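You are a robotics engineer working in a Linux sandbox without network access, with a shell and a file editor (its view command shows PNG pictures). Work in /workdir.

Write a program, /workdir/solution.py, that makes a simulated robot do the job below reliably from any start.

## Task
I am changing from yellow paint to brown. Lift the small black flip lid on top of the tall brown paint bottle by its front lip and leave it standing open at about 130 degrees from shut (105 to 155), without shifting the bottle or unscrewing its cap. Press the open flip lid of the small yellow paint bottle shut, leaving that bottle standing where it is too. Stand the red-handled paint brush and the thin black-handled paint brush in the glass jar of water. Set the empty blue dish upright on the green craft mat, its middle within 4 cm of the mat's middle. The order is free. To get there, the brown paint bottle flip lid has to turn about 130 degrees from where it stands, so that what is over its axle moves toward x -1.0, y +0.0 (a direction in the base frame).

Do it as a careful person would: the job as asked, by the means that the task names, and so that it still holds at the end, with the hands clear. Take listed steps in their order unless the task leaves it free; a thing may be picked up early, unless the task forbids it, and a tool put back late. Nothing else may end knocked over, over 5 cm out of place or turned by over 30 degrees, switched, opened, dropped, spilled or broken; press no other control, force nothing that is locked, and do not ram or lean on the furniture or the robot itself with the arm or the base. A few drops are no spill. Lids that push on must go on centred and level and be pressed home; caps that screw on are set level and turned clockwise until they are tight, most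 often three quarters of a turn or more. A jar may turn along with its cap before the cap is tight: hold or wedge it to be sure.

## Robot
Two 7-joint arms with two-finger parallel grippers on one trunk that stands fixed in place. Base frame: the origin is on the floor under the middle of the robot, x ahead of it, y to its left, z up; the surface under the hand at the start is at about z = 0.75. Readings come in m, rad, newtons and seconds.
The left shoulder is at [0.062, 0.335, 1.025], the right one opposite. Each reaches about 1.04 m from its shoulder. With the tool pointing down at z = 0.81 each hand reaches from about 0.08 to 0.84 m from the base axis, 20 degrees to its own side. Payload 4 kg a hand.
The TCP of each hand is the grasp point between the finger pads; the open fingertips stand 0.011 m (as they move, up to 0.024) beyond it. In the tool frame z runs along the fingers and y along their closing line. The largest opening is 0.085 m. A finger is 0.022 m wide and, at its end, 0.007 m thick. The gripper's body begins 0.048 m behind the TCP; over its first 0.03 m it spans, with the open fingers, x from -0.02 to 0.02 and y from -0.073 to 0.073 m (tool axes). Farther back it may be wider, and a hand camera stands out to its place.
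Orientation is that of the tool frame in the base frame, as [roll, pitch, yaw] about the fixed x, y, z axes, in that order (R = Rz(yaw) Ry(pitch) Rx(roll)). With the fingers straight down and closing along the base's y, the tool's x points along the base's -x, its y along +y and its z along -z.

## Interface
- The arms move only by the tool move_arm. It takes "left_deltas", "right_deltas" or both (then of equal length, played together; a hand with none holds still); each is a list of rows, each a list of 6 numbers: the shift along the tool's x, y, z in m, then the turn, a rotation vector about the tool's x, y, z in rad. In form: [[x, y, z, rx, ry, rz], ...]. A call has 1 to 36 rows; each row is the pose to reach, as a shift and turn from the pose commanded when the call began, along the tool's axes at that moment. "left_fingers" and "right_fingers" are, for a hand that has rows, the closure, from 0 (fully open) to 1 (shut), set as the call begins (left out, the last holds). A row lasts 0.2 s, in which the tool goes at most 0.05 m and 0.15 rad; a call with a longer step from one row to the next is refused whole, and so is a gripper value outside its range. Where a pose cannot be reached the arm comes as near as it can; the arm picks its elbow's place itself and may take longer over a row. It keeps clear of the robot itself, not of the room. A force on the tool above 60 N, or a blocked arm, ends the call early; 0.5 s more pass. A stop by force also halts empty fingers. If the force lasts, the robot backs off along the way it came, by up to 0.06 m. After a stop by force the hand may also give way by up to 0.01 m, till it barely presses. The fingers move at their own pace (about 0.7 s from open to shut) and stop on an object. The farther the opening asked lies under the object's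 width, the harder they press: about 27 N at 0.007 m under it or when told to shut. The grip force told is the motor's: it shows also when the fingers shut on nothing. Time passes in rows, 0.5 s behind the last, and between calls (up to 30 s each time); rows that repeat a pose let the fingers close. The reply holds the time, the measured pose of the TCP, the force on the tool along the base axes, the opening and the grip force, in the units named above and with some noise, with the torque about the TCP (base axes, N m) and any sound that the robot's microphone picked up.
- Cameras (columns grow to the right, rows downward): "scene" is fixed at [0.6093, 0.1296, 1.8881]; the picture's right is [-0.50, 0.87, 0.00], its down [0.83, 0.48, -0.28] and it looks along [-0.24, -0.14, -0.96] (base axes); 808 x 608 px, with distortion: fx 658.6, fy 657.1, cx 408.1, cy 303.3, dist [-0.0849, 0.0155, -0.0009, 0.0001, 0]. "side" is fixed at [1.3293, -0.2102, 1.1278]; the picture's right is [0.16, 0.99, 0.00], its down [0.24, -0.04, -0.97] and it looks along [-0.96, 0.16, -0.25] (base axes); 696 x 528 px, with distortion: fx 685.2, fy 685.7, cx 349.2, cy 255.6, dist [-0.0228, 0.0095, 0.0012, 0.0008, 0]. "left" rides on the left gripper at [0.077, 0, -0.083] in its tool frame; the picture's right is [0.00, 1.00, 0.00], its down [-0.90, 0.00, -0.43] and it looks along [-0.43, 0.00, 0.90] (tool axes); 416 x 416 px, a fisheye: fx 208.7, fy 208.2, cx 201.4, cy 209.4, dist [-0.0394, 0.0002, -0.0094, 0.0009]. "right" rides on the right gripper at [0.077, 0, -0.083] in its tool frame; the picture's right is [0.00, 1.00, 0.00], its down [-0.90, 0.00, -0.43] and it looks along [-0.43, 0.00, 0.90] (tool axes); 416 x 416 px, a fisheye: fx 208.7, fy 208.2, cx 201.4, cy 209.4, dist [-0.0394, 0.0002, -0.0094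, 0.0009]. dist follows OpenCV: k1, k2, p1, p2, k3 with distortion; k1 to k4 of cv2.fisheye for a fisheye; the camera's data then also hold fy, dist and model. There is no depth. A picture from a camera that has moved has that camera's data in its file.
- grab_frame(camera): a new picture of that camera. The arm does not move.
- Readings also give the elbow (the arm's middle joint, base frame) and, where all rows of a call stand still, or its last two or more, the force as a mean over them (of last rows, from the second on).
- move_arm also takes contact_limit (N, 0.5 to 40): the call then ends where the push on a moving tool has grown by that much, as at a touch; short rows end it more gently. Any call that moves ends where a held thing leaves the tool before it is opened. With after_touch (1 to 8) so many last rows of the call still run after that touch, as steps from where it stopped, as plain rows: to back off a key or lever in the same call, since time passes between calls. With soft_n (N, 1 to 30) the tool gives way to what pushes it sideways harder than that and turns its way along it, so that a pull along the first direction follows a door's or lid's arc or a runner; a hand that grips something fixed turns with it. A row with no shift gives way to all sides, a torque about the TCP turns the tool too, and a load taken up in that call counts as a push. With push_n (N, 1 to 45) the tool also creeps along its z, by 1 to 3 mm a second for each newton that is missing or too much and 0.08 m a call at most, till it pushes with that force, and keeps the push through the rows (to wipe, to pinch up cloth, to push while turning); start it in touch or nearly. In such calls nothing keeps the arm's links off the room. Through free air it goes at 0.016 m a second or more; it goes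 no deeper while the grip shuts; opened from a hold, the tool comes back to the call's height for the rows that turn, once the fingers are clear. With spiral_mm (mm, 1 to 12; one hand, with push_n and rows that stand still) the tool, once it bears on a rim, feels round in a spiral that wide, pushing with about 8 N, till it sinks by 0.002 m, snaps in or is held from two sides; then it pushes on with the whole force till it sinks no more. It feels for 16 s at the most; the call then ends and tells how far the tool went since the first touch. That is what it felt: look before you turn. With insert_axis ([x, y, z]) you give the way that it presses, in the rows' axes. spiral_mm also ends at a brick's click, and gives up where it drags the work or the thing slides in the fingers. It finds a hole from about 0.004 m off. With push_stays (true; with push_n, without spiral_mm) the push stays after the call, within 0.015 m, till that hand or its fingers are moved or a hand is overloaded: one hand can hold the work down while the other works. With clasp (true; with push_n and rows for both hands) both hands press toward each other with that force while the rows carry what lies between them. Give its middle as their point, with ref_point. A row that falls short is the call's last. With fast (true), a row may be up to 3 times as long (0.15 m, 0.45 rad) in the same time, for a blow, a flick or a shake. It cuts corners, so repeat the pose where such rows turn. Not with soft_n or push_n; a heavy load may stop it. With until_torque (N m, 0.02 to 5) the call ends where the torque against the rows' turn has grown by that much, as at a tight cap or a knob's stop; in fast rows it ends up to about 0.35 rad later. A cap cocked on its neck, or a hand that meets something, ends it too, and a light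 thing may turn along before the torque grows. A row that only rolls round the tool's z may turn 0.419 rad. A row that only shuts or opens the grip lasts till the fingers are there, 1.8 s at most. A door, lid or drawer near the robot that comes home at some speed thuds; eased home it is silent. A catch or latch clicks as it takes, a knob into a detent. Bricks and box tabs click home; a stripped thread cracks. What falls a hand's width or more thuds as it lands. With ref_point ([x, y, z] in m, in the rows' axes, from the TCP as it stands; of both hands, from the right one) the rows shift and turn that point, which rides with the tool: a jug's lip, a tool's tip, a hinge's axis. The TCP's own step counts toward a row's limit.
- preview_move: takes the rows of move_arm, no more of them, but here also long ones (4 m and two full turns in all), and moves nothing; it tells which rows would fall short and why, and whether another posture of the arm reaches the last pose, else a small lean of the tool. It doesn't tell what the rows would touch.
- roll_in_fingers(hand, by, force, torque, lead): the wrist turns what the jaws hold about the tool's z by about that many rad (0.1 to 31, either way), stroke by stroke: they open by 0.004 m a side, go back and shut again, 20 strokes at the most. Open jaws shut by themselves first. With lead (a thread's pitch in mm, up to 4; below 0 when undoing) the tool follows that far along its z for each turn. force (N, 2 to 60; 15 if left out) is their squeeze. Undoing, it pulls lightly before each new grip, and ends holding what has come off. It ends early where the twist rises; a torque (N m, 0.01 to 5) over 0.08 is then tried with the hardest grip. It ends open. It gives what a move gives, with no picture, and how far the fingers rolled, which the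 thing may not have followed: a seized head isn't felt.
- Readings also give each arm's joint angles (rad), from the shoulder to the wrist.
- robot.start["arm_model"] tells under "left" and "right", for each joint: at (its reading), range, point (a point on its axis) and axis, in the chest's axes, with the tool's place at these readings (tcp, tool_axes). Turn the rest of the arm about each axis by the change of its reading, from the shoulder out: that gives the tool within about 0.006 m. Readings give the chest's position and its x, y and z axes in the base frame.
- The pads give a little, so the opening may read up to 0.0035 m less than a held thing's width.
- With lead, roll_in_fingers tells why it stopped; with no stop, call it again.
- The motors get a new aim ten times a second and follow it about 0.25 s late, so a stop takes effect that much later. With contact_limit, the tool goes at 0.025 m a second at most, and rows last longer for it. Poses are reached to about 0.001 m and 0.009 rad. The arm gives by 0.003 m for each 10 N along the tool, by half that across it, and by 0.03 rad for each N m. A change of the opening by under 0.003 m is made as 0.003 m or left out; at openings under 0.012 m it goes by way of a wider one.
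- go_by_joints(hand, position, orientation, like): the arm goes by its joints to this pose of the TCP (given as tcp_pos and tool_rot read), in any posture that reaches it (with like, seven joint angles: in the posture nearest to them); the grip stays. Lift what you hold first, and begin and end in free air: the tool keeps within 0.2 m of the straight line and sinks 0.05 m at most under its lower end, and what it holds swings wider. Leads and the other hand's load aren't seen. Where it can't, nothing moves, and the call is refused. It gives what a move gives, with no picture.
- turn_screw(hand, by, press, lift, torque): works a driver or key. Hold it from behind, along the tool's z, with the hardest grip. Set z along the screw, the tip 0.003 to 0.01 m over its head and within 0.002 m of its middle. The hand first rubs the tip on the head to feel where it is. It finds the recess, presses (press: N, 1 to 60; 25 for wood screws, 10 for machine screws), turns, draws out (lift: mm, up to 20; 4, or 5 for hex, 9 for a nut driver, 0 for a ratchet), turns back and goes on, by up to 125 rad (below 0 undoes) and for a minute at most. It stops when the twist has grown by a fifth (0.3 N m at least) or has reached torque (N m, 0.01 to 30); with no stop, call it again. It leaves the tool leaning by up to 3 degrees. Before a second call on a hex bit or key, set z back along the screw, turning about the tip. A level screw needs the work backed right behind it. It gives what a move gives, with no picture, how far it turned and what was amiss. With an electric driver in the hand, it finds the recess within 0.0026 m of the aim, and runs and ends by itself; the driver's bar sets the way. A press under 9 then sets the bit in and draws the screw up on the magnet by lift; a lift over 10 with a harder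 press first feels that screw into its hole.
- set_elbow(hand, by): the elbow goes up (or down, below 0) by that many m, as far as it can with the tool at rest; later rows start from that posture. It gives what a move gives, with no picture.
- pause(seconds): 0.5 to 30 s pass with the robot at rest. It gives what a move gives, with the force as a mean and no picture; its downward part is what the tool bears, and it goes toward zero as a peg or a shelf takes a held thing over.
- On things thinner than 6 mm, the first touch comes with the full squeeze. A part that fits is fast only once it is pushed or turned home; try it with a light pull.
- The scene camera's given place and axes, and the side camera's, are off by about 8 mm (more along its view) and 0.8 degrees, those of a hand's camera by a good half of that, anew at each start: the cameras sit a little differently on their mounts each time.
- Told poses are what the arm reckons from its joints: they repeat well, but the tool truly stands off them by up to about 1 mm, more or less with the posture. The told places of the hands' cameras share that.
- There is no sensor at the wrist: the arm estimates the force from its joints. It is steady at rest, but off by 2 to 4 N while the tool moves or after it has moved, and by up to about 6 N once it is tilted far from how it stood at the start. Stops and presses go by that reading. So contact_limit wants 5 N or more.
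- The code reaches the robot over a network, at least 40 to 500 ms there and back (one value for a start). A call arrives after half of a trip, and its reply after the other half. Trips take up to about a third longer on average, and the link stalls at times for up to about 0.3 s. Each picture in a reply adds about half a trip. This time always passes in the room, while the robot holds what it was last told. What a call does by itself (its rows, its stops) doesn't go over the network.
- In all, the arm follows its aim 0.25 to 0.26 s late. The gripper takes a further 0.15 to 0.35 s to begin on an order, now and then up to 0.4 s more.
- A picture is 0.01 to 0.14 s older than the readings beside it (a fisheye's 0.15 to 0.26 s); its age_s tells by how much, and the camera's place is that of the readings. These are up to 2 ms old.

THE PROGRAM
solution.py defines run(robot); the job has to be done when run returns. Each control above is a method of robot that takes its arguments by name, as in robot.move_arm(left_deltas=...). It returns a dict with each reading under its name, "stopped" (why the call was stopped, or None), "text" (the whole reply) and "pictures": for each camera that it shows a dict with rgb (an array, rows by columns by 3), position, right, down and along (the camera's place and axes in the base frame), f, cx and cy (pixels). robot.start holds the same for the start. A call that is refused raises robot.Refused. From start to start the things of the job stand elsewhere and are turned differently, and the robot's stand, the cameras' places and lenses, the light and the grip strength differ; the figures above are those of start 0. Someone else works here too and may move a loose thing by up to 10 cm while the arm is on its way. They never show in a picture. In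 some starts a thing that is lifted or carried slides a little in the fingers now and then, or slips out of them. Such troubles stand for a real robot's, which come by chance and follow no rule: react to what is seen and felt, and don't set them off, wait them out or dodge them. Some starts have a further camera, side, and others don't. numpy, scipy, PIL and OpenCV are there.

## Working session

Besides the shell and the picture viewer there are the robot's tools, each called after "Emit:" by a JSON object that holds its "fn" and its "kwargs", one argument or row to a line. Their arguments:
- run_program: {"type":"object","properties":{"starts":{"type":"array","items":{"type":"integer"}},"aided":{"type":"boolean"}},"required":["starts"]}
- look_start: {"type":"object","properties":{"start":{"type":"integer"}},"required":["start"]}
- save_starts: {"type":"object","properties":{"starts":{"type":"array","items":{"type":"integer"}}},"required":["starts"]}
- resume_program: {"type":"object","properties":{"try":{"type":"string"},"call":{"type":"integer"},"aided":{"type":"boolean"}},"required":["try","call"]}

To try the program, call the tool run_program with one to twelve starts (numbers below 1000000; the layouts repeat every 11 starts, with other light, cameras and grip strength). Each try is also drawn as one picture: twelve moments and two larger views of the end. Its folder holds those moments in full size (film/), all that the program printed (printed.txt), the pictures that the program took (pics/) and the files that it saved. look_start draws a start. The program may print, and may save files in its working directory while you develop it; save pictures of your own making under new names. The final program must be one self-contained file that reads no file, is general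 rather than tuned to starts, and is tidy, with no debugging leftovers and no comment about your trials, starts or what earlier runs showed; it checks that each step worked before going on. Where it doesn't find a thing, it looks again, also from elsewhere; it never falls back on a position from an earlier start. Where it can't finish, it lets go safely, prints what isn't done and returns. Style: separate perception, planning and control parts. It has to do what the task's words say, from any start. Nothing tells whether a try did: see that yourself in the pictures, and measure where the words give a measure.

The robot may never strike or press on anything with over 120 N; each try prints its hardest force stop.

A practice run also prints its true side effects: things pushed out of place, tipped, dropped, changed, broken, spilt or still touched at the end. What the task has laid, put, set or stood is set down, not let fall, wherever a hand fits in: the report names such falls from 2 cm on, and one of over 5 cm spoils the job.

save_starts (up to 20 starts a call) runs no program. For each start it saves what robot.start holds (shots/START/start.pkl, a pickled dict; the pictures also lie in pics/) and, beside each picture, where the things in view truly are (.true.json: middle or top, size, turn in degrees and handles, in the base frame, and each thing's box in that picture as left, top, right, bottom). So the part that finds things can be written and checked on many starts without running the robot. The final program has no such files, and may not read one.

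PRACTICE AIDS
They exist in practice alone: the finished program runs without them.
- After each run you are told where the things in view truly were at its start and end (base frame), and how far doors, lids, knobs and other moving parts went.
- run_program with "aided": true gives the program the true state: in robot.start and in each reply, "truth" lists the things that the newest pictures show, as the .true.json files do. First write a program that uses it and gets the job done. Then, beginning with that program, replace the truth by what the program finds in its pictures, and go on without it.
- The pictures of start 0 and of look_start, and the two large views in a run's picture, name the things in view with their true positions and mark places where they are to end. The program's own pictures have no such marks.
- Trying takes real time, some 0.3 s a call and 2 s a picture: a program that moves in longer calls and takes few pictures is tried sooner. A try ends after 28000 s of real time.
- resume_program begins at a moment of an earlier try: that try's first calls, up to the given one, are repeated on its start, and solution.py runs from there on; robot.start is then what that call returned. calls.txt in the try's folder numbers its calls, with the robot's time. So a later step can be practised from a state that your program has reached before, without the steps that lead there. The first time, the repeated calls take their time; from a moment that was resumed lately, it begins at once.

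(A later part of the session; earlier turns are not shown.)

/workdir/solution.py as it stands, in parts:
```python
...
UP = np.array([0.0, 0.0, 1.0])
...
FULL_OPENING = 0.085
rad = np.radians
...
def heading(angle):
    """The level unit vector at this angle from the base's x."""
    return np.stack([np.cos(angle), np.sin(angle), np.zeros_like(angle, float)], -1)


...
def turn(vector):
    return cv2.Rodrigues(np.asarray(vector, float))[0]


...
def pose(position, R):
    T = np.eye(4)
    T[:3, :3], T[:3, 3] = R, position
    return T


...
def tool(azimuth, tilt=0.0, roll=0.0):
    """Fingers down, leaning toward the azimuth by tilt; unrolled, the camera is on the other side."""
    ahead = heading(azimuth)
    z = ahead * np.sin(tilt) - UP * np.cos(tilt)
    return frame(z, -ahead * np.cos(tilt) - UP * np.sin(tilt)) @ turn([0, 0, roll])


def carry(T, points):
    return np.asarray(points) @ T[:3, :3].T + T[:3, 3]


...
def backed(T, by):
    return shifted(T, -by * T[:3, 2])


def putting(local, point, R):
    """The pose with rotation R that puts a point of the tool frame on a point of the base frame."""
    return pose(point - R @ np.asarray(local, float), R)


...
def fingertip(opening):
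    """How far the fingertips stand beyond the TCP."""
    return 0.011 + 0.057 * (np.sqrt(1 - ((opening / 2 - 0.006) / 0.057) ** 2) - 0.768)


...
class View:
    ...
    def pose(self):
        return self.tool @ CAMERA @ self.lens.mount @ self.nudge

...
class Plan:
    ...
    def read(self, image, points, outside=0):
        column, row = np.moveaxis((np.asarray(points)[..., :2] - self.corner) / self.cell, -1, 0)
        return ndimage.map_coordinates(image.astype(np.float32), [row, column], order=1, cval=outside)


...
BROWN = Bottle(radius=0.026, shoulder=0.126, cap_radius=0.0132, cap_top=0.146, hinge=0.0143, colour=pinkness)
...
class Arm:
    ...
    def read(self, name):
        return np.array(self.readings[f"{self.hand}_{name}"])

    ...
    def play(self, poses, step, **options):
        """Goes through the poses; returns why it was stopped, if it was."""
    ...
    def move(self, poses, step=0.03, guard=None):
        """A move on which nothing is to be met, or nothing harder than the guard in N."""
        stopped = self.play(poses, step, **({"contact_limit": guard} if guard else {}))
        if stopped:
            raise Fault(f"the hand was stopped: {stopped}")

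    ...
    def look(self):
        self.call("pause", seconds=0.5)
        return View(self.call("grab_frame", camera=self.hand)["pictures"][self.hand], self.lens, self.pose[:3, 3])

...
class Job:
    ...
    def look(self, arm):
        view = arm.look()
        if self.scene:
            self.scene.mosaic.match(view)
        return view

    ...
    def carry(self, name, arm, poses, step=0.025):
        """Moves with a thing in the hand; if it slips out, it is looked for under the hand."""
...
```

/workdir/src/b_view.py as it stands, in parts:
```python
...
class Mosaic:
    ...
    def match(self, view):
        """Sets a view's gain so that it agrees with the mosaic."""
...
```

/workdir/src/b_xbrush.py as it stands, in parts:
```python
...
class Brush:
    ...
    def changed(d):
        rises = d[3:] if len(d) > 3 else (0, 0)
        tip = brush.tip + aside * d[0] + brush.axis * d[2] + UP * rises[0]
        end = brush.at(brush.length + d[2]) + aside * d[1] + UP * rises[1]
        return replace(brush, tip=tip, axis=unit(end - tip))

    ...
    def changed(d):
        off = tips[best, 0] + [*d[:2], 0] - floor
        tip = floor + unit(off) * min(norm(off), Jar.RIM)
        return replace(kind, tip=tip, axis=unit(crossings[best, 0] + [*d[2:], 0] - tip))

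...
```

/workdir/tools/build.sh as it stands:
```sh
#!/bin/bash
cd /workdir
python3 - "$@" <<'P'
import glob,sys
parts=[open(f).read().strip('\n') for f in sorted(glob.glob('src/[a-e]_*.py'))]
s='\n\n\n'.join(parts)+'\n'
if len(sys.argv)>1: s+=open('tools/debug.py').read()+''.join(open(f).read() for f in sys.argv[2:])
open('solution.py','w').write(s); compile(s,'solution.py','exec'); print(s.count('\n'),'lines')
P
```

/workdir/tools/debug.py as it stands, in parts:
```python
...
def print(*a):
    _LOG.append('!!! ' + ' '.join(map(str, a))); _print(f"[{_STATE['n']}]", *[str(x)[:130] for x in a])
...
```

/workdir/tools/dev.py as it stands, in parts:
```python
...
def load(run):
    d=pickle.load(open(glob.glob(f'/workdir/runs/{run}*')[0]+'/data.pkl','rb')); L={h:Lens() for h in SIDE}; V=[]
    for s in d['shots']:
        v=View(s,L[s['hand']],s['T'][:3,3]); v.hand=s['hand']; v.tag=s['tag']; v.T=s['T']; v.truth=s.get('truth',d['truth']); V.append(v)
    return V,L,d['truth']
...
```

```bash
cd /workdir; cat > tools/lg.sh <<'E'
#!/bin/bash
# lg.sh run from to
python3 - "$@" <<'P'
import sys,glob,re
f=glob.glob('/workdir/runs/'+sys.argv[1]+'*/log.txt')[0]; a,b=int(sys.argv[2]),int(sys.argv[3]); n=0
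for l in open(f):
    m=re.match(r'(\d+) ',l)
    if m: n=int(m.group(1))
    if a<=n<=b and not (m and ('>find>' in l or 'survey' in l or '>park>' in l or ' prev ' in l and 'short' not in l) and 'REFUSED' not in l):
        l=re.sub(r'stopped in row (\d+) \(\w+ hand\): the force on the tool changed[^\']*',r'TOUCH\1',l.rstrip())
        print(re.sub(r'\s+',' ',l).replace('array','').replace('np.float64','')[:230])
P
E
chmod +x tools/lg.sh; tools/lg.sh 012_start47 60 150
```

```text
 # find yellow bottle {'foot': ([ 0.518 , -0.2 , 0.7505]), 'front': 0.0, 'swing': 0.0} (0s)
 # lid_swing yellow bottle 96 front 8 [ 0.5187 -0.2005 0.7511] (2s)
 # plan right cost 0.000 z0 [ 0. 0. -1.] end [ 0.52 -0.2 0.863] z [ 0. 0. -1.] (0s)
 # plan left cost 0.002 z0 [ 0.03 -0.98 -0.21] end [ 0.519 -0.196 0.809] z [ 0.03 -0.98 -0.21] (0s)
66 t135 l move shut_lid>steadied>begin>grip [0.25 0.6198 1.0798] F[ 0.3 -0.7 0.8] w0.0524
67 t144 l go_b shut_lid>steadied>begin>travel [ 0.5162 -0.1175 1.0283] F[-1.3 -0.9 -2.1] w0.0524
69 t146 l move shut_lid>steadied>begin>travel>move [ 0.5168 -0.1179 0.8256] F[-1.6 -1.7 0.1] w0.0524
70 t148 r move shut_lid>steadied>begin>grip [ 0.2499 -0.62 1.0803] F[ 0.8 1. -2. ] w0.0
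71 t157 r go_b shut_lid>steadied>begin>travel [ 0.4791 -0.2058 1.0013] F[ 1.9 -0.7 -0.4] w0.0
73 t158 r move shut_lid>steadied>begin>travel>move [ 0.4792 -0.2058 0.9453] F[-0.4 0.6 0.4] w0.0
78 t165 l move shut_lid>steadied>move [ 0.5188 -0.1952 0.8094] F[-2.4 -0.6 -2.8] w0.0524
 TRUE yello~lid [0.501, -0.203, 0.855] 100.0; yello~tle [0.519, -0.2, 0.795] 0; yello~cap [0.518, -0.2, 0.835] 0
79 t166 l move shut_lid>steadied>take>grip [ 0.5189 -0.1953 0.8098] F[-1.9 -0.4 -2.3] w0.0336
 TRUE yello~tle [0.518, -0.2, 0.795] 0
80 t169 r move shut_lid>move [ 0.479 -0.2059 0.8855] F[-0.1 -0.1 -0.6] w0.0
 TRUE yello~lid [0.518, -0.2, 0.849] 13.9
81 t174 r move shut_lid>feel [ 0.5192 -0.2005 0.8766] F[ 2.5 -0.6 -0.6] w0.0
 TRUE yello~lid [0.519, -0.2, 0.846] -0.0; yello~cap [0.519, -0.2, 0.835] 0
82 t177 r move shut_lid>feel [ 0.5197 -0.2008 0.8719] F[ 0.6 -0.3 -0.2] w0.0 ['heard: click', "TOUCH10's line, as far along as "]
 TRUE yello~cap [0.518, -0.2, 0.835] 0
83 t178 r move shut_lid>steadied>withdraw>move [ 0.5198 -0.2004 0.9228] F[1. 0. 0.1] w0.0
 TRUE yello~tle [0.519, -0.2, 0.795] 0; yello~cap [0.519, -0.2, 0.835] 0
84 t179 r move shut_lid>steadied>withdraw>rise>move [ 0.5195 -0.2003 1.0006] F[ 2.8 0.1 -1.3] w0.0
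 TRUE yello~tle [0.518, -0.2, 0.794] 0; yello~cap [0.518, -0.2, 0.835] 0
85 t181 l move shut_lid>steadied>release>grip [ 0.519 -0.1951 0.8097] F[-2.3 -0.2 -2.9] w0.0515
86 t182 l move withdraw>withdraw>move [ 0.5176 -0.1466 0.8205] F[-1.9 -1.3 -0.6] w0.0515
87 t184 l move withdraw>withdraw>rise>move [ 0.5175 -0.1461 1.0282] F[-2. 0.4 -2.5] w0.0515
 # find yellow bottle {'foot': ([ 0.5187, -0.2005, 0.7505]), 'front': 0.0, 'swing': 0.0} (0s)
 # lid_swing yellow bottle 0 front 15 [ 0.5188 -0.2 0.7511] (1s)
 # find brown bottle {'foot': ([0.64 , 0.1 , 0.7505]), 'front': 0.0, 'swing': 0.0} (0s)
 # lid_swing brown bottle 0 front 360 [0.637 0.1014 0.7504] (1s)
 # plan left cost 0.000 z0 [ 0. -1. -0.] end [0.648 0.198 0.989] z [ 0. -1. -0.] (0s)
 # plan right cost 0.000 z0 [ 0.33 0.92 -0.21] end [0.635 0.097 0.862] z [ 0.33 0.92 -0.21] (0s)
121 t242 r move open_brown>steadied>begin>grip [ 0.2499 -0.6199 1.0809] F[ 0.5 -0.7 -2. ] w0.0703
122 t250 r go_b open_brown>steadied>begin>travel [0.6085 0.0234 1.0281] F[ 1.4 1. -0.5] w0.0703
124 t252 r move open_brown>steadied>begin>travel>move [0.6089 0.0224 0.88 ] F[ 2.2 0.4 -2.5] w0.0703
125 t257 l go_b open_brown>steadied>begin>travel [0.6735 0.1583 1.0674] F[-1.7 -0.3 -1.3] w0.0851
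127 t259 l move open_brown>steadied>begin>travel>move [0.6733 0.1581 0.9356] F[-1.4 -1. -0.1] w0.0851
132 t265 r move open_brown>steadied>move [0.6351 0.097 0.8615] F[ 2.6 -0.6 0.2] w0.0703
 TRUE brown~lid [0.638, 0.101, 0.9] -0.0; brown~cap [0.638, 0.101, 0.889] 0; brown~tle [0.638, 0.101, 0.822] 0
133 t266 r move open_brown>steadied>take>grip [0.6361 0.0968 0.8616] F[2.5 0.3 0.8] w0.0515
134 t270 l move open_brown>move [0.6669 0.0984 0.9358] F[-2.6 -0.7 -1.3] w0.0851
 TRUE brown~lid [0.637, 0.101, 0.9] -0.0; brown~cap [0.636, 0.101, 0.889] 0; brown~tle [0.636, 0.101, 0.822] 0
135 t272 l move open_brown>feel [0.6602 0.0989 0.936 ] F[ 0.3 -1.1 -0.7] w0.0851
 TRUE brown~lid [0.629, 0.105, 0.909] -0.0; brown~cap [0.629, 0.105, 0.898] 4; brown~tle [0.632, 0.108, 0.831] 3
136 t277 l move open_brown>move [0.6522 0.1025 0.9468] F[ 12.2 -1.7 -14.4] w0.0857
 TRUE brown~lid [0.629, 0.115, 0.913] 80.9; brown~cap [0.641, 0.113, 0.89] 16; brown~tle [0.635, 0.096, 0.825] 16
137 t278 l move open_brown>steadied>withdraw>move [0.6419 0.1484 0.9601] F[-1.8 -0.7 -0.4] w0.0851
!!! While withdrawing: the arm fell short
 TRUE brown~lid [0.629, 0.114, 0.914] 80.9; brown~cap [0.641, 0.112, 0.89] 16; brown~tle [0.635, 0.095, 0.825] 16
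138 t280 l move open_brown>steadied>withdraw>rise>move [0.6418 0.1473 1.0682] F[-2.7 -0.1 -1.3] w0.0851
!!! Trying to open the brown bottle's lid: the arm fell short
 TRUE brown~lid [0.615, 0.073, 0.911] 80.9; brown~cap [0.629, 0.077, 0.889] 0; brown~tle [0.629, 0.077, 0.822] 0
139 t281 r move withdraw>withdraw>put_back>release>grip [0.6361 0.0961 0.863 ] F[0.6 0.3 0.8] w0.0711
 TRUE brown~tle [0.629, 0.077, 0.821] 0
140 t282 r move withdraw>withdraw>move [0.6192 0.0513 0.8722] F[ 2. 0.2 -2.8] w0.0708
141 t284 r move withdraw>withdraw>rise>move [0.6188 0.0508 1.0284] F[-0.1 0. -1.1] w0.0711
```

```bash
cd /workdir; tools/lg.sh 012_start44 132 142;  tools/lg.sh 012_start30 132 139; tools/lg.sh 012_start47 167 174; tools/lg.sh 012_start47 203 213
```

```text
132 t292 r move open_brown>steadied>move [0.5348 0.0973 0.8622] F[-1.5 1.1 1.4] w0.0704
 TRUE brown~tle [0.537, 0.101, 0.822] 0
133 t294 r move open_brown>steadied>take>grip [0.5349 0.0969 0.8624] F[-1.1 0.7 2. ] w0.0516
134 t298 l move open_brown>move [0.568 0.0985 0.9356] F[ 0.3 2.8 -0.2] w0.0848
 TRUE brown~cap [0.536, 0.101, 0.889] 0; brown~tle [0.536, 0.101, 0.822] 0
135 t300 l move open_brown>feel [0.5598 0.0992 0.9358] F[ 1. 2.3 -0.1] w0.0848
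 TRUE brown~lid [0.526, 0.101, 0.911] 67.4; brown~cap [0.537, 0.101, 0.889] 0; brown~tle [0.537, 0.101, 0.822] 0
136 t306 l move open_brown>move [0.5422 0.0981 0.9598] F[-0.8 1.3 -1.3] w0.0848
 TRUE brown~lid [0.51, 0.101, 0.904] 139.1
137 t311 l move open_brown>move [0.5191 0.0978 0.961 ] F[ 0.4 0.8 -2.4] w0.0848
138 t315 l move open_brown>move [0.5465 0.1989 0.989 ] F[-1.2 2.2 -0.3] w0.0848
 TRUE brown~lid [0.511, 0.101, 0.904] 139.2
139 t316 l move open_brown>steadied>withdraw>move [0.5464 0.2488 0.9892] F[-0.6 1.7 -1.7] w0.0848
 TRUE brown~lid [0.51, 0.101, 0.904] 139.2
140 t317 l move open_brown>steadied>withdraw>rise>move [0.5466 0.2487 1.0677] F[-1. 0.9 -1.5] w0.0848
 TRUE brown~lid [0.511, 0.1, 0.904] 139.2; brown~cap [0.537, 0.1, 0.889] 0; brown~tle [0.537, 0.1, 0.821] 0
141 t319 r move open_brown>steadied>release>grip [0.5355 0.0966 0.8623] F[-0.7 2.2 1.1] w0.07
142 t320 r move withdraw>withdraw>move [0.5183 0.05 0.8728] F[-1.1 1. 0.3] w0.07
132 t284 r move open_brown>steadied>move [0.5851 0.0468 0.8628] F[-0.6 1.7 -0.6] w0.0699
 TRUE brown~tle [0.587, 0.051, 0.822] 0
133 t285 r move open_brown>steadied>take>grip [0.5852 0.0469 0.8633] F[ 0.4 0.1 -1. ] w0.0515
 TRUE brown~cap [0.586, 0.051, 0.889] 0
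134 t289 l move open_brown>move [0.6181 0.0482 0.9363] F[ 4.1 2.5 -2.8] w0.0853
 TRUE brown~lid [0.586, 0.051, 0.9] -0.0; brown~tle [0.586, 0.051, 0.822] 0
135 t291 l move open_brown>feel [0.6096 0.0486 0.9362] F[ 5.3 0.7 -3.7] w0.0853
 TRUE brown~lid [0.575, 0.051, 0.911] 67.2; brown~tle [0.587, 0.051, 0.822] 0
136 t297 l move open_brown>move [0.5918 0.0481 0.9605] F[ 4.1 1.8 -2.9] w0.0853
 TRUE brown~lid [0.56, 0.051, 0.904] 136.8
137 t302 l move open_brown>move [0.5693 0.0467 0.962 ] F[ 3.5 2.2 -2.5] w0.0853
138 t305 l move open_brown>move [0.5964 0.149 0.988 ] F[ 2.3 1.3 -2.4] w0.0853
139 t306 l move open_brown>steadied>withdraw>move [0.5958 0.1993 0.9879] F[ 3.6 1.6 -3. ] w0.0853
168 t334 r move open_brown>steadied>move [0.6281 0.0725 0.863 ] F[ 3.2 -0.7 -2.1] w0.0708
 TRUE brown~lid [0.614, 0.073, 0.911] 80.9; brown~tle [0.629, 0.077, 0.822] 0
169 t335 r move open_brown>steadied>take>grip [0.6283 0.0722 0.8632] F[ 3. -0.3 -1.7] w0.0515
 TRUE brown~cap [0.628, 0.077, 0.889] 0
170 t339 l move open_brown>move [0.6587 0.0829 0.9362] F[ 1.8 -0.7 -1.4] w0.0851
 TRUE brown~lid [0.613, 0.073, 0.911] 80.9; brown~cap [0.627, 0.077, 0.889] 0; brown~tle [0.628, 0.077, 0.822] 0
171 t341 l move open_brown>feel [0.6507 0.0818 0.9367] F[ 3.3 0.2 -2. ] w0.0851
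 TRUE brown~lid [0.605, 0.075, 0.918] 80.9; brown~cap [0.62, 0.08, 0.896] 3; brown~tle [0.623, 0.082, 0.829] 3
172 t347 l move open_brown>move [0.6435 0.0828 0.9449] F[ 12.3 1.1 -13.2] w0.0857
 TRUE brown~lid [0.615, 0.085, 0.913] 80.8; brown~cap [0.628, 0.087, 0.89] 15; brown~tle [0.628, 0.07, 0.825] 15
173 t348 l move open_brown>steadied>withdraw>move [0.6192 0.1226 0.9609] F[-0.3 -0.8 -2.3] w0.0851
!!! While withdrawing: the arm fell short
 TRUE brown~lid [0.616, 0.085, 0.913] 80.8; brown~cap [0.629, 0.086, 0.89] 15; brown~tle [0.628, 0.069, 0.825] 15
174 t349 l move open_brown>steadied>withdraw>rise>move [0.6197 0.1237 1.0674] F[-1.8 -0.6 -0.7] w0.0851
!!! Trying to open the brown bottle's lid: the arm fell short
 TRUE brown~lid [0.615, 0.044, 0.911] 81.0; brown~cap [0.628, 0.051, 0.889] 0; brown~tle [0.628, 0.051, 0.822] 0
204 t401 r move open_brown>steadied>move [0.6281 0.0459 0.8624] F[-0.4 -1.2 -2.4] w0.0711
 TRUE brown~tle [0.627, 0.05, 0.822] 0
205 t403 r move open_brown>steadied>take>grip [0.6279 0.0459 0.8637] F[ 0.1 -0.7 -0.6] w0.0515
 TRUE brown~lid [0.614, 0.043, 0.911] 81.0
206 t406 l move open_brown>move [0.6544 0.063 0.9365] F[-0.9 -0.8 -1.1] w0.0851
 TRUE brown~lid [0.613, 0.042, 0.911] 81.0; brown~cap [0.626, 0.05, 0.889] 1; brown~tle [0.626, 0.05, 0.822] 0
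207 t409 l move open_brown>feel [0.6479 0.06 0.9363] F[ 4. 0.1 -3.5] w0.0851
 TRUE brown~lid [0.614, 0.04, 0.912] 80.9; brown~cap [0.627, 0.049, 0.89] 3; brown~tle [0.627, 0.052, 0.823] 3
208 t414 l move open_brown>move [0.6317 0.0491 0.9611] F[-1.2 -0.1 -0.7] w0.0851
 TRUE brown~lid [0.603, 0.034, 0.903] 142.1
209 t419 l move open_brown>move [0.6127 0.0386 0.9611] F[-1.1 -0.9 -0.2] w0.0851
210 t423 l move open_brown>move [0.5864 0.139 0.9901] F[-1.1 -1.9 -1.3] w0.0851
211 t424 l move open_brown>steadied>withdraw>move [0.5606 0.1826 0.99 ] F[ 0.9 0. -0.3] w0.0851
 TRUE brown~lid [0.603, 0.035, 0.903] 142.1
212 t425 l move open_brown>steadied>withdraw>rise>move [0.5605 0.1824 1.0671] F[-2.2 -3. -0.1] w0.0851
 TRUE brown~lid [0.603, 0.043, 0.903] 142.1; brown~cap [0.627, 0.056, 0.889] 0; brown~tle [0.627, 0.056, 0.821] 0
213 t426 r move open_brown>steadied>release>grip [0.6273 0.0457 0.8627] F[ 0.5 0.2 -2. ] w0.0703
```

```bash
cd /workdir; cat > tools/exp_lift.py <<'E'
def run(robot):
    rd=dict(robot.start); st=dict(rd)
    class A(Arm):
        def __init__(s,robot,hand,readings): s.robot,s.hand,s.readings,s.trail=robot,hand,readings,[]
    L,H=A(robot,'left',rd),A(robot,'right',rd); h0=H.pose[:3,3]
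    b=replace(BROWN,foot=np.array([0.637,0.1014,0.7504])); ahead=heading(0.)
    R=tool(-np.pi/2,np.pi/2,np.pi/2)
    R=turn(np.cross(ahead,UP)*rad(ROLL))@R
    lower=np.sign(R[2,1])*-1
    edge=np.array([-0.011,lower*FULL_OPENING/2,fingertip(FULL_OPENING)-0.014])
    P=lambda x,z,back=0: backed(putting(edge,b.foot+ahead*x+UP*(b.cap_top+z),R),back)
    def show():
        T={t['name']:t for t in rd.get('truth') or []}; e=(carry(L.pose,edge)-b.foot-UP*b.cap_top)*1000
        c=T.get('brown paint bottle cap',{}); print('edge %.1f %.1f'%(e[0],e[2]),'F',L.read('force').round(0),'H',((H.pose[:3,3]-h0)*1000).round(1),'cap',c.get('centre'),c.get('tilt'),'lid',T.get('brown paint bottle flip lid',{}).get('now'),'click'*('click' in rd['text']))
    L.move([P(0.025,-0.003,0.06),P(0.025,-0.003),P(0.019,-0.003)],0.01); L.look(); show()
    for pts in PATH:
        L.play([P(x/1000,z/1000) for x,z in pts],0.002,contact_limit=25); show()
E
cat > tools/exp.sh <<'E'
#!/bin/bash
cd /workdir; tools/build.sh >/dev/null; cat $1 >> solution.py; echo "$2" >> solution.py
E
chmod +x tools/exp.sh; tools/exp.sh tools/exp_lift.py "ROLL=0; PATH=[[(11.5,-3)],[(11.5,0)],[(11.5,3)],[(11.5,6)],[(9.2,10)],[(7,11)],[(3.5,13)]]"; sed -n 132,134p runs/012_start47/calls.txt
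```

```text
132 264.9 s move_arm
133 266.3 s move_arm
134 269.7 s move_arm
```

Emit:
{"fn": "resume_program", "kwargs": {
  "try": "012_start47",
  "call": 133,
  "aided": true
}}

```text
start 47: the program crashed; ended at 270 s after 3 calls; force stops 0; side effects: brown paint is still touched; picture: runs/013_start47/film.png
truly, at the start (base frame, m): brown paint bottle flip lid middle [0.637, 0.101, 0.9], turned to -0.0 degrees (shut 0.0, open 165.0); flat paint brush middle [0.664, -0.275, 0.754], turned -180.0 degrees; brush water jar middle [0.546, -0.336, 0.797], turned -179.0 degrees; round paint brush middle [0.779, -0.275, 0.754], turned -179.0 degrees; blue mixing dish middle [0.605, -0.245, 0.764], turned 90.0 degrees; green craft mat middle [0.503, 0.301, 0.751], turned 145.0 degrees; yellow paint bottle flip lid middle [0.503, -0.203, 0.855], turned to 100.0 degrees (shut 0.0, open 165.0); loaded glue stick middle [0.337, 0.011, 0.881], slid to 0.0 (shut 0.0, open 0.055); white paint bottle flip lid middle [0.491, -0.245, 0.846], turned to -0.0 degrees (shut 0.0, open 165.0); brown paint bottle cap middle [0.637, 0.101, 0.889], turned 90.0 degrees; white paint bottle cap middle [0.49, -0.245, 0.835], turned 75.0 degrees; yellow paint bottle cap middle [0.52, -0.2, 0.835], turned 100.0 degrees; hot glue gun middle [0.354, -0.006, 0.827], turned 90.0 degrees; glue gun plug middle [0.412, -0.352, 0.789], turned 90.0 degrees; glue gun trigger middle [0.351, -0.003, 0.806], turned to -0.0 degrees (shut 0.0, open 20.0); white paint bottle middle [0.49, -0.245, 0.794], turned 75.0 degrees
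truly, at the end (base frame, m): brown paint bottle flip lid middle [0.638, 0.101, 0.9], turned to -0.0 degrees (shut 0.0, open 165.0); flat paint brush middle [0.664, -0.275, 0.754], turned -180.0 degrees; brush water jar middle [0.546, -0.336, 0.797], turned -179.0 degrees; round paint brush middle [0.779, -0.275, 0.754], turned -179.0 degrees; blue mixing dish middle [0.605, -0.245, 0.764], turned 90.0 degrees; green craft mat middle [0.503, 0.301, 0.751], turned 145.0 degrees; yellow paint bottle flip lid middle [0.519, -0.2, 0.846], turned to -0.0 degrees (shut 0.0, open 165.0); brown paint bottle cap middle [0.638, 0.101, 0.889], turned 90.0 degrees; brown paint bottle middle [0.638, 0.101, 0.822], turned 90.0 degrees; decoupage glue bottle flip lid middle [0.696, 0.11, 0.842], turned to -0.0 degrees (shut 0.0, open 165.0); decoupage glue bottle cap middle [0.695, 0.11, 0.832], turned 98.0 degrees; decoupage glue bottle middle [0.695, 0.11, 0.793], turned 98.0 degrees; grey paper strip middle [0.592, 0.015, 0.75], its own corners [[0.61, 0.006, 0.75], [0.614, 0.011, 0.75], [0.575, 0.024, 0.75], [0.571, 0.019, 0.75]], 100% lying open; pink mixing cup middle [0.609, -0.008, 0.758], turned 90.0 degrees; white paper offcut middle [0.534, 0.083, 0.75], its own corners [[0.545, 0.073, 0.75], [0.543, 0.099, 0.75], [0.53, 0.102, 0.75], [0.517, 0.06, 0.75]], 100% lying open; pale blue paper middle [0.74, 0.055, 0.75], its own corners [[0.772, 0.04, 0.75], [0.756, 0.103, 0.75], [0.713, 0.065, 0.75], [0.717, 0.013, 0.75]], 100% lying open
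truly, parts that move: brown paint bottle flip lid turns from 0 (shut) to 165 (open) degrees: -0 at the start, -0 to -0 on the way, -0 at the end; yellow paint bottle flip lid turns from 0 (shut) to 165 (open) degrees: 100 at the start, -0 to 100 on the way, -0 at the end; loaded glue stick slides from 0 (shut) to 55 (open) mm: 0 at the start, 0 to 0 on the way, 0 at the end; white paint bottle flip lid turns from 0 (shut) to 165 (open) degrees: -0 at the start, -0 to -0 on the way, -0 at the end; glue gun trigger turns from 0 (shut) to 20 (open) degrees: -0 at the start, -0 to -0 on the way, -0 at the end; decoupage glue bottle flip lid turns from 0 (shut) to 165 (open) degrees: -0 at the start, -0 to -0 on the way, -0 at the end; heat tool switch slides from 0 (shut) to 6 (open) mm: 0 at the start, 0 to 0 on the way, 0 at the end
Traceback (most recent call last):
  File "solution.py", line 1674, in run
    L.move([P(0.025,-0.003,0.06),P(0.025,-0.003),P(0.019,-0.003)],0.01); L.look(); show()
                                                                         ~~~~~~^^
  File "solution.py", line 1297, in look
    return View(self.call("grab_frame", camera=self.hand)["pictures"][self.hand], self.lens, self.pose[:3, 3])
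                                                                                  ^^^^^^^^^
AttributeError: 'A' object has no attribute 'lens'
```

```bash
cd /workdir; ls; wc -l src/*; cat src/e_job.py
```

```text
pics
runs
shots
solution.py
src
start0
tools
view
  124 src/a_geometry.py
  269 src/b_view.py
  263 src/b_wfind.py
  179 src/b_xbrush.py
   89 src/c_kin.py
  281 src/c_plan.py
  145 src/d_control.py
  311 src/e_job.py
 1661 total
# ======================================================================================
# The job
# ======================================================================================

TABLE = 0.75
ATTEMPTS = 6
PATIENCE = 3000
HOLD_OFF = 20
ANY_FRONT = rad(np.arange(0, 360, 15))


class Job:
    """Each step has a check, which looks, and an action, which is tried till the check holds."""

    def __init__(self, robot):
        self.readings = dict(robot.start)
        self.arms = {hand: Arm(robot, hand, self.readings) for hand in SIDE}
        self.kinematics = {hand: arm.kinematics for hand, arm in self.arms.items()}
        self.scene = None
        self.recent = {}
        self.way, self.failed = None, []
        self.lifts = self.missed_pinches = 0
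        self.steps = {
            "shut the yellow bottle's lid": (self.yellow_is_shut, partial(self.shut_lid, "yellow bottle")),
            "set the dish on the mat": (self.dish_is_on_mat, self.move_dish),
            "open the brown bottle's lid": (self.brown_is_open, self.open_brown),
            **{f"stand the {name} in the jar": (partial(self.is_standing, name), partial(self.stand_brush, name))
               for name in ("red brush", "black brush")},
        }

    @property
    def table(self):
        return self.scene.table if self.scene else TABLE

    # ---- getting about and looking

    def park(self, hand):
        if not self.arms[hand].is_at(parked(hand, self.table), 0.02):
            self.arms[hand].travel([parked(hand, self.table)], self.table)

    def withdraw(self):
        for arm in self.arms.values():
            arm.withdraw(self.table)

    def look(self, arm):
        view = arm.look()
        if self.scene:
            self.scene.mosaic.match(view)
        return view

    def look_from(self, hand, poses):
        """Views from those of the poses that the arm can get to."""
        arm, views = self.arms[hand], []
        self.park(OTHER[hand])
        if arm.read("grip_width") < FULL_OPENING - 0.003:
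            arm.grip(FULL_OPENING)
        for T in map(arm.kinematics.spanned, poses):
            try:
                if views and norm(turn_vector(T[:3, :3].T @ arm.pose[:3, :3])) < 0.1:
                    arm.move([T])
                else:
                    arm.travel([T], self.table)
                views.append(self.look(arm))
            except Fault as fault:
                print(f"A view was left out: {fault}")
        if len(views) < 2:
            raise Fault("the camera can't get there")
        return views

    def survey(self, aside=(0, 0, 0)):
        return [view for hand in SIDE for view in self.look_from(hand, survey_poses(hand, self.table, aside))]

    def find(self, name, near=None):
        """Looks closely where a thing was, then all over the table; keeps what it finds and returns the close views."""
        things, finder = self.scene.things, FINDERS[name]
        if name in self.recent:
            return self.recent[name]
        near = things[name].foot if near is None and things[name] else near
        searches = [(0.03, 0.03, 0), (-0.02, -0.02, -0.03)]
        for _ in range(5):
            thing = None
            if near is not None:
                height = self.table + (0.34 if name in ("jar", "mat") else 0.295)
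                views = self.look_from(nearer_hand(near), close_poses(nearer_hand(near), near, height))
                thing = finder(views, self.table, near, 0.2)
                if thing and apart(thing.foot, near) < 0.04:
                    things[name], self.recent[name] = thing, views
                    return views
            if thing is None and not searches:
                break
            thing = thing or finder(self.survey(searches.pop(0)), self.table, *WORKSPACE)
            near = thing.foot if thing else None
        raise Lost(f"the {name} isn't found")

    def plan(self, ways, without, beside=None):
        surfaces = np.vstack([self.scene.surfaces(without)] + ([beside.surfaces()] if beside else []))
        way = choose(ways, surfaces, self.table, self.kinematics, self.failed)
        if way is None:
            raise Fault(f"there is no clear way to handle the {without}")
        return way

    def begin(self, way, opening=FULL_OPENING):
        """Takes the way's hand to its first pose and returns the arm."""
        arm, self.way = self.arms[way.hand], way
        if abs(arm.read("grip_width") - opening) > 0.003:
            arm.grip(opening)
        arm.travel(way.poses, self.table)
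        return arm

    # ---- the lids

    def lid_swing(self, name, fronts):
        views = self.find(name)
        bottle = fit_lid(self.scene.things[name], views, fronts)
        if bottle is None:
            raise Fault(f"the {name}'s lid doesn't show plainly")
        self.scene.things[name] = bottle
        return np.degrees(bottle.swing)

    @contextmanager
    def steadied(self, name, way, toward, opening):
        """Brings both hands to a bottle; the other one holds it while the way's arm, which is yielded, works."""
        bottle = self.scene.things[name]
        width = 2 * bottle.radius
        steadying = self.plan(holding_ways(bottle, OTHER[way.hand], toward), name, beside=way)
        self.park(way.hand)
        holder, worker = self.begin(steadying, width + BERTH), self.begin(way, opening)
        outlines = Outlines([self.look(holder), self.look(worker)], bottle.foot + UP * bottle.cap_top, 0.045, blackness)
        if outlines.crops and outlines.shares(bottle.top()[:1]).max() < 0.45:
            raise Fault(f"the {name} has moved")
        self.way = steadying
        holder.move(steadying["approach"][1:], 0.005, guard=8)
        holder.take(width - 0.006, width + 0.004)
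        self.way = None
        try:
            yield worker
        finally:
            worker.withdraw(self.table)
        holder.release(width + BERTH)

    def yellow_is_shut(self):
        return self.lid_swing("yellow bottle", ANY_FRONT) < 8

    def shut_lid(self, name):
        way = self.plan(shutting_ways(self.scene.things[name]), name)
        with self.steadied(name, way, bearing(way.poses[0][:3, 0]), opening=0) as arm:
            arm.move(way["approach"][1:], 0.005, guard=8)
            arm.feel(way["sweep"], 12, 0.003)
            for force in (8, 16):
                if "click" not in arm.readings["text"]:
                    arm.feel(way["press"], force, 0.001)

    def brown_is_open(self):
        return 112 < self.lid_swing("brown bottle", ANY_FRONT) < 148

    def open_brown(self):
        name = "brown bottle"
        bottle = self.scene.things[name]
        if bottle.swing > rad(130):
            return self.shut_lid(name)
        way = self.plan(lifting_ways(bottle, deeper=0.0012 * min(self.lifts, 2)), name)
        toward = bearing(-way.poses[0][:3, 2]) - SIDE[way.hand] * rad(HOLD_OFF)
        with self.steadied(name, way, toward, FULL_OPENING) as arm:
            self.lifts += 1
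            arm.move(way["approach"][1:], 0.005, guard=8)
            arm.feel(way["touch"], 8, 0.001)
            arm.move(way["lift"], 0.002, guard=30)
            arm.move(way["leave"], 0.01)

    # ---- the dish

    def dish_is_on_mat(self):
        self.find("mat")
        self.find("dish")
        return apart(self.scene.things["dish"].foot, self.scene.things["mat"].foot) < 0.025

    def move_dish(self):
        dish, mat = self.scene.things["dish"], self.scene.things["mat"]
        way = self.plan(dish_ways(dish, mat.foot + UP * Mat.HEIGHT), "dish")
        self.park(OTHER[way.hand])
        arm = self.begin(way)
        outlines = Outlines([self.look(arm)], dish.foot + UP * 0.02, 0.06, blueness)
        if outlines.crops and outlines.shares(dish.solids())[0] < 0.7:
            raise Fault("the dish has moved")
        arm.move(way["approach"][1:], 0.005, guard=7)
        arm.take(2 * Dish.radius - 0.006, 2 * Dish.radius + 0.004)
        place = way["lower"][-1]
        self.carry("dish", arm, way["lift"][1:] + way["carry"][1:] + [shifted(place, UP * 0.025)])
        if not arm.feel([shifted(place, -UP * 0.008)], 5):
            raise Fault("the dish met no mat")
        arm.release(FULL_OPENING)
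        self.scene.things["dish"] = Dish(mat.foot)

    def carry(self, name, arm, poses, step=0.025):
        """Moves with a thing in the hand; if it slips out, it is looked for under the hand."""
        try:
            arm.move(poses, step)
        finally:
            if not arm.trail:
                thing = self.scene.things[name]
                self.scene.things[name] = thing.shifted(at_height(arm.pose[:3, 3] - thing.foot, 0))

    # ---- the brushes

    def is_standing(self, name):
        views = self.find("jar")
        brush = find_standing(BRUSHES[name], views, self.scene.things["jar"])
        if brush:
            self.scene.things[name] = brush
        return brush is not None

    def stand_brush(self, name):
        views, brush = self.find(name), self.scene.things[name]
        pinch = best_pinch(brush, HANDLE, finger_room(brush, views, HANDLE))
        if pinch.slack < 0.0035 + 0.002 * self.missed_pinches:
            at_neck = best_pinch(brush, NECK, finger_room(brush, views, NECK))
            if at_neck.slack > pinch.slack:
                return self.lay_clear(name, at_neck)
        jar = self.scene.things["jar"]
        way = self.plan(standing_ways(brush, pinch, jar, self.kinematics), name)
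        arm, held = self.take_brush(name, way, pinch)
        self.carry(name, arm, way["lift"] + way["carry"][1:])
        seen = find_jar([self.look(arm)], self.table, jar.foot, 0.12)
        if seen and apart(seen.foot, jar.foot) > 0.008:
            raise Fault("the jar has moved")
        self.carry(name, arm, way["swing"][1:])
        self.look(arm)
        over, entry, end = (T @ brush_frame(pinched(brush, pinch), UP) @ np.linalg.inv(brush_frame(held, UP)) for T in way["lower"])
        arm.feel([over, entry, shifted(end, -UP * 0.006)], 5, 0.004)
        if arm.pose[2, 3] > end[2, 3] + 0.025:
            raise Fault("the brush met something on its way into the jar")
        arm.release(RELEASE)

    def take_brush(self, name, way, pinch):
        """Takes a lying brush; returns the arm and the brush in the tool's frame."""
        self.park(OTHER[way.hand])
        arm = self.begin(way)
        view = self.look(arm)
        brush = fit_brush(self.scene.things[name], [view])
        if brush_score(brush, [view]) < 0.3:
            raise Fault(f"the {name} has moved")
        places = np.array([pinch.along])
        pinch = best_pinch(brush, places, finger_room(brush, [view], places))
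        grasp = pinch_pose(brush, pinch, arm.kinematics)
        arm.grip(pinch.opening)
        arm.move([backed(grasp, 0.025)], 0.015)
        arm.feel([backed(grasp, -0.007)], 5)
        held = brush.moved(np.linalg.inv(arm.pose))
        if held.at(pinch.along)[2] > fingertip(pinch.opening) - 0.0015:
            self.missed_pinches += 1
            raise Fault("a finger came down on something")
        arm.take(0.002, 0.013)
        return arm, replace(held, tip=held.tip * [1, 0, 1], axis=unit(held.axis * [1, 0, 1]))

    def lay_clear(self, name, pinch):
        """Takes a brush whose handle is hemmed in by its neck, and lays it where the handle is free."""
        way = self.plan(laying_ways(self.scene.things[name], pinch, self.scene, self.kinematics), name)
        arm, held = self.take_brush(name, way, pinch)
        place = way["lower"][-1]
        self.carry(name, arm, way["lift"] + way["carry"][1:] + [shifted(place, UP * 0.012)])
        if not arm.feel([shifted(place, -UP * 0.018)], 5):
            raise Fault("the brush met no table")
        self.scene.things[name] = held.moved(arm.pose)
        arm.release(0.016)

    # ---- the whole

    def complete(self, step):
        """Tries a step till its check holds; returns how many tries that took, or None if it never held."""
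        check, act = self.steps[step]
        self.failed, self.missed_pinches = [], 0
        for attempt in range(ATTEMPTS + 1):
            self.way = None
            try:
                if check():
                    return attempt
                if attempt == ATTEMPTS or self.readings["time"] > PATIENCE:
                    return None
                act()
            except Fault as fault:
                print(f"Trying to {step}: {fault}")
                if isinstance(fault, Lost):
                    return None
                self.failed += [self.way] if self.way else []
            self.recent = {}
            self.withdraw()
        return None

    def run(self):
        """Goes through the steps, and again till a round finds nothing to do; returns those not done."""
        undone, given_up = list(self.steps), []
        try:
            self.scene = Scene(self.survey(), self.table)
            for _ in range(4):
                tries = {step: self.complete(step) for step in self.steps if given_up.count(step) < 2}
                given_up += [step for step in tries if tries[step] is None]
                undone = [step for step in self.steps if tries.get(step) is None]
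                if all(count == 0 for count in tries.values()):
                    break
            for hand in SIDE:
                self.park(hand)
        except Fault as fault:
            print(f"Stopped: {fault}")
        finally:
            self.withdraw()
        return undone


def run(robot):
    undone = Job(robot).run()
    print("Not done: " + "; ".join(undone) if undone else "The job is done.")
```

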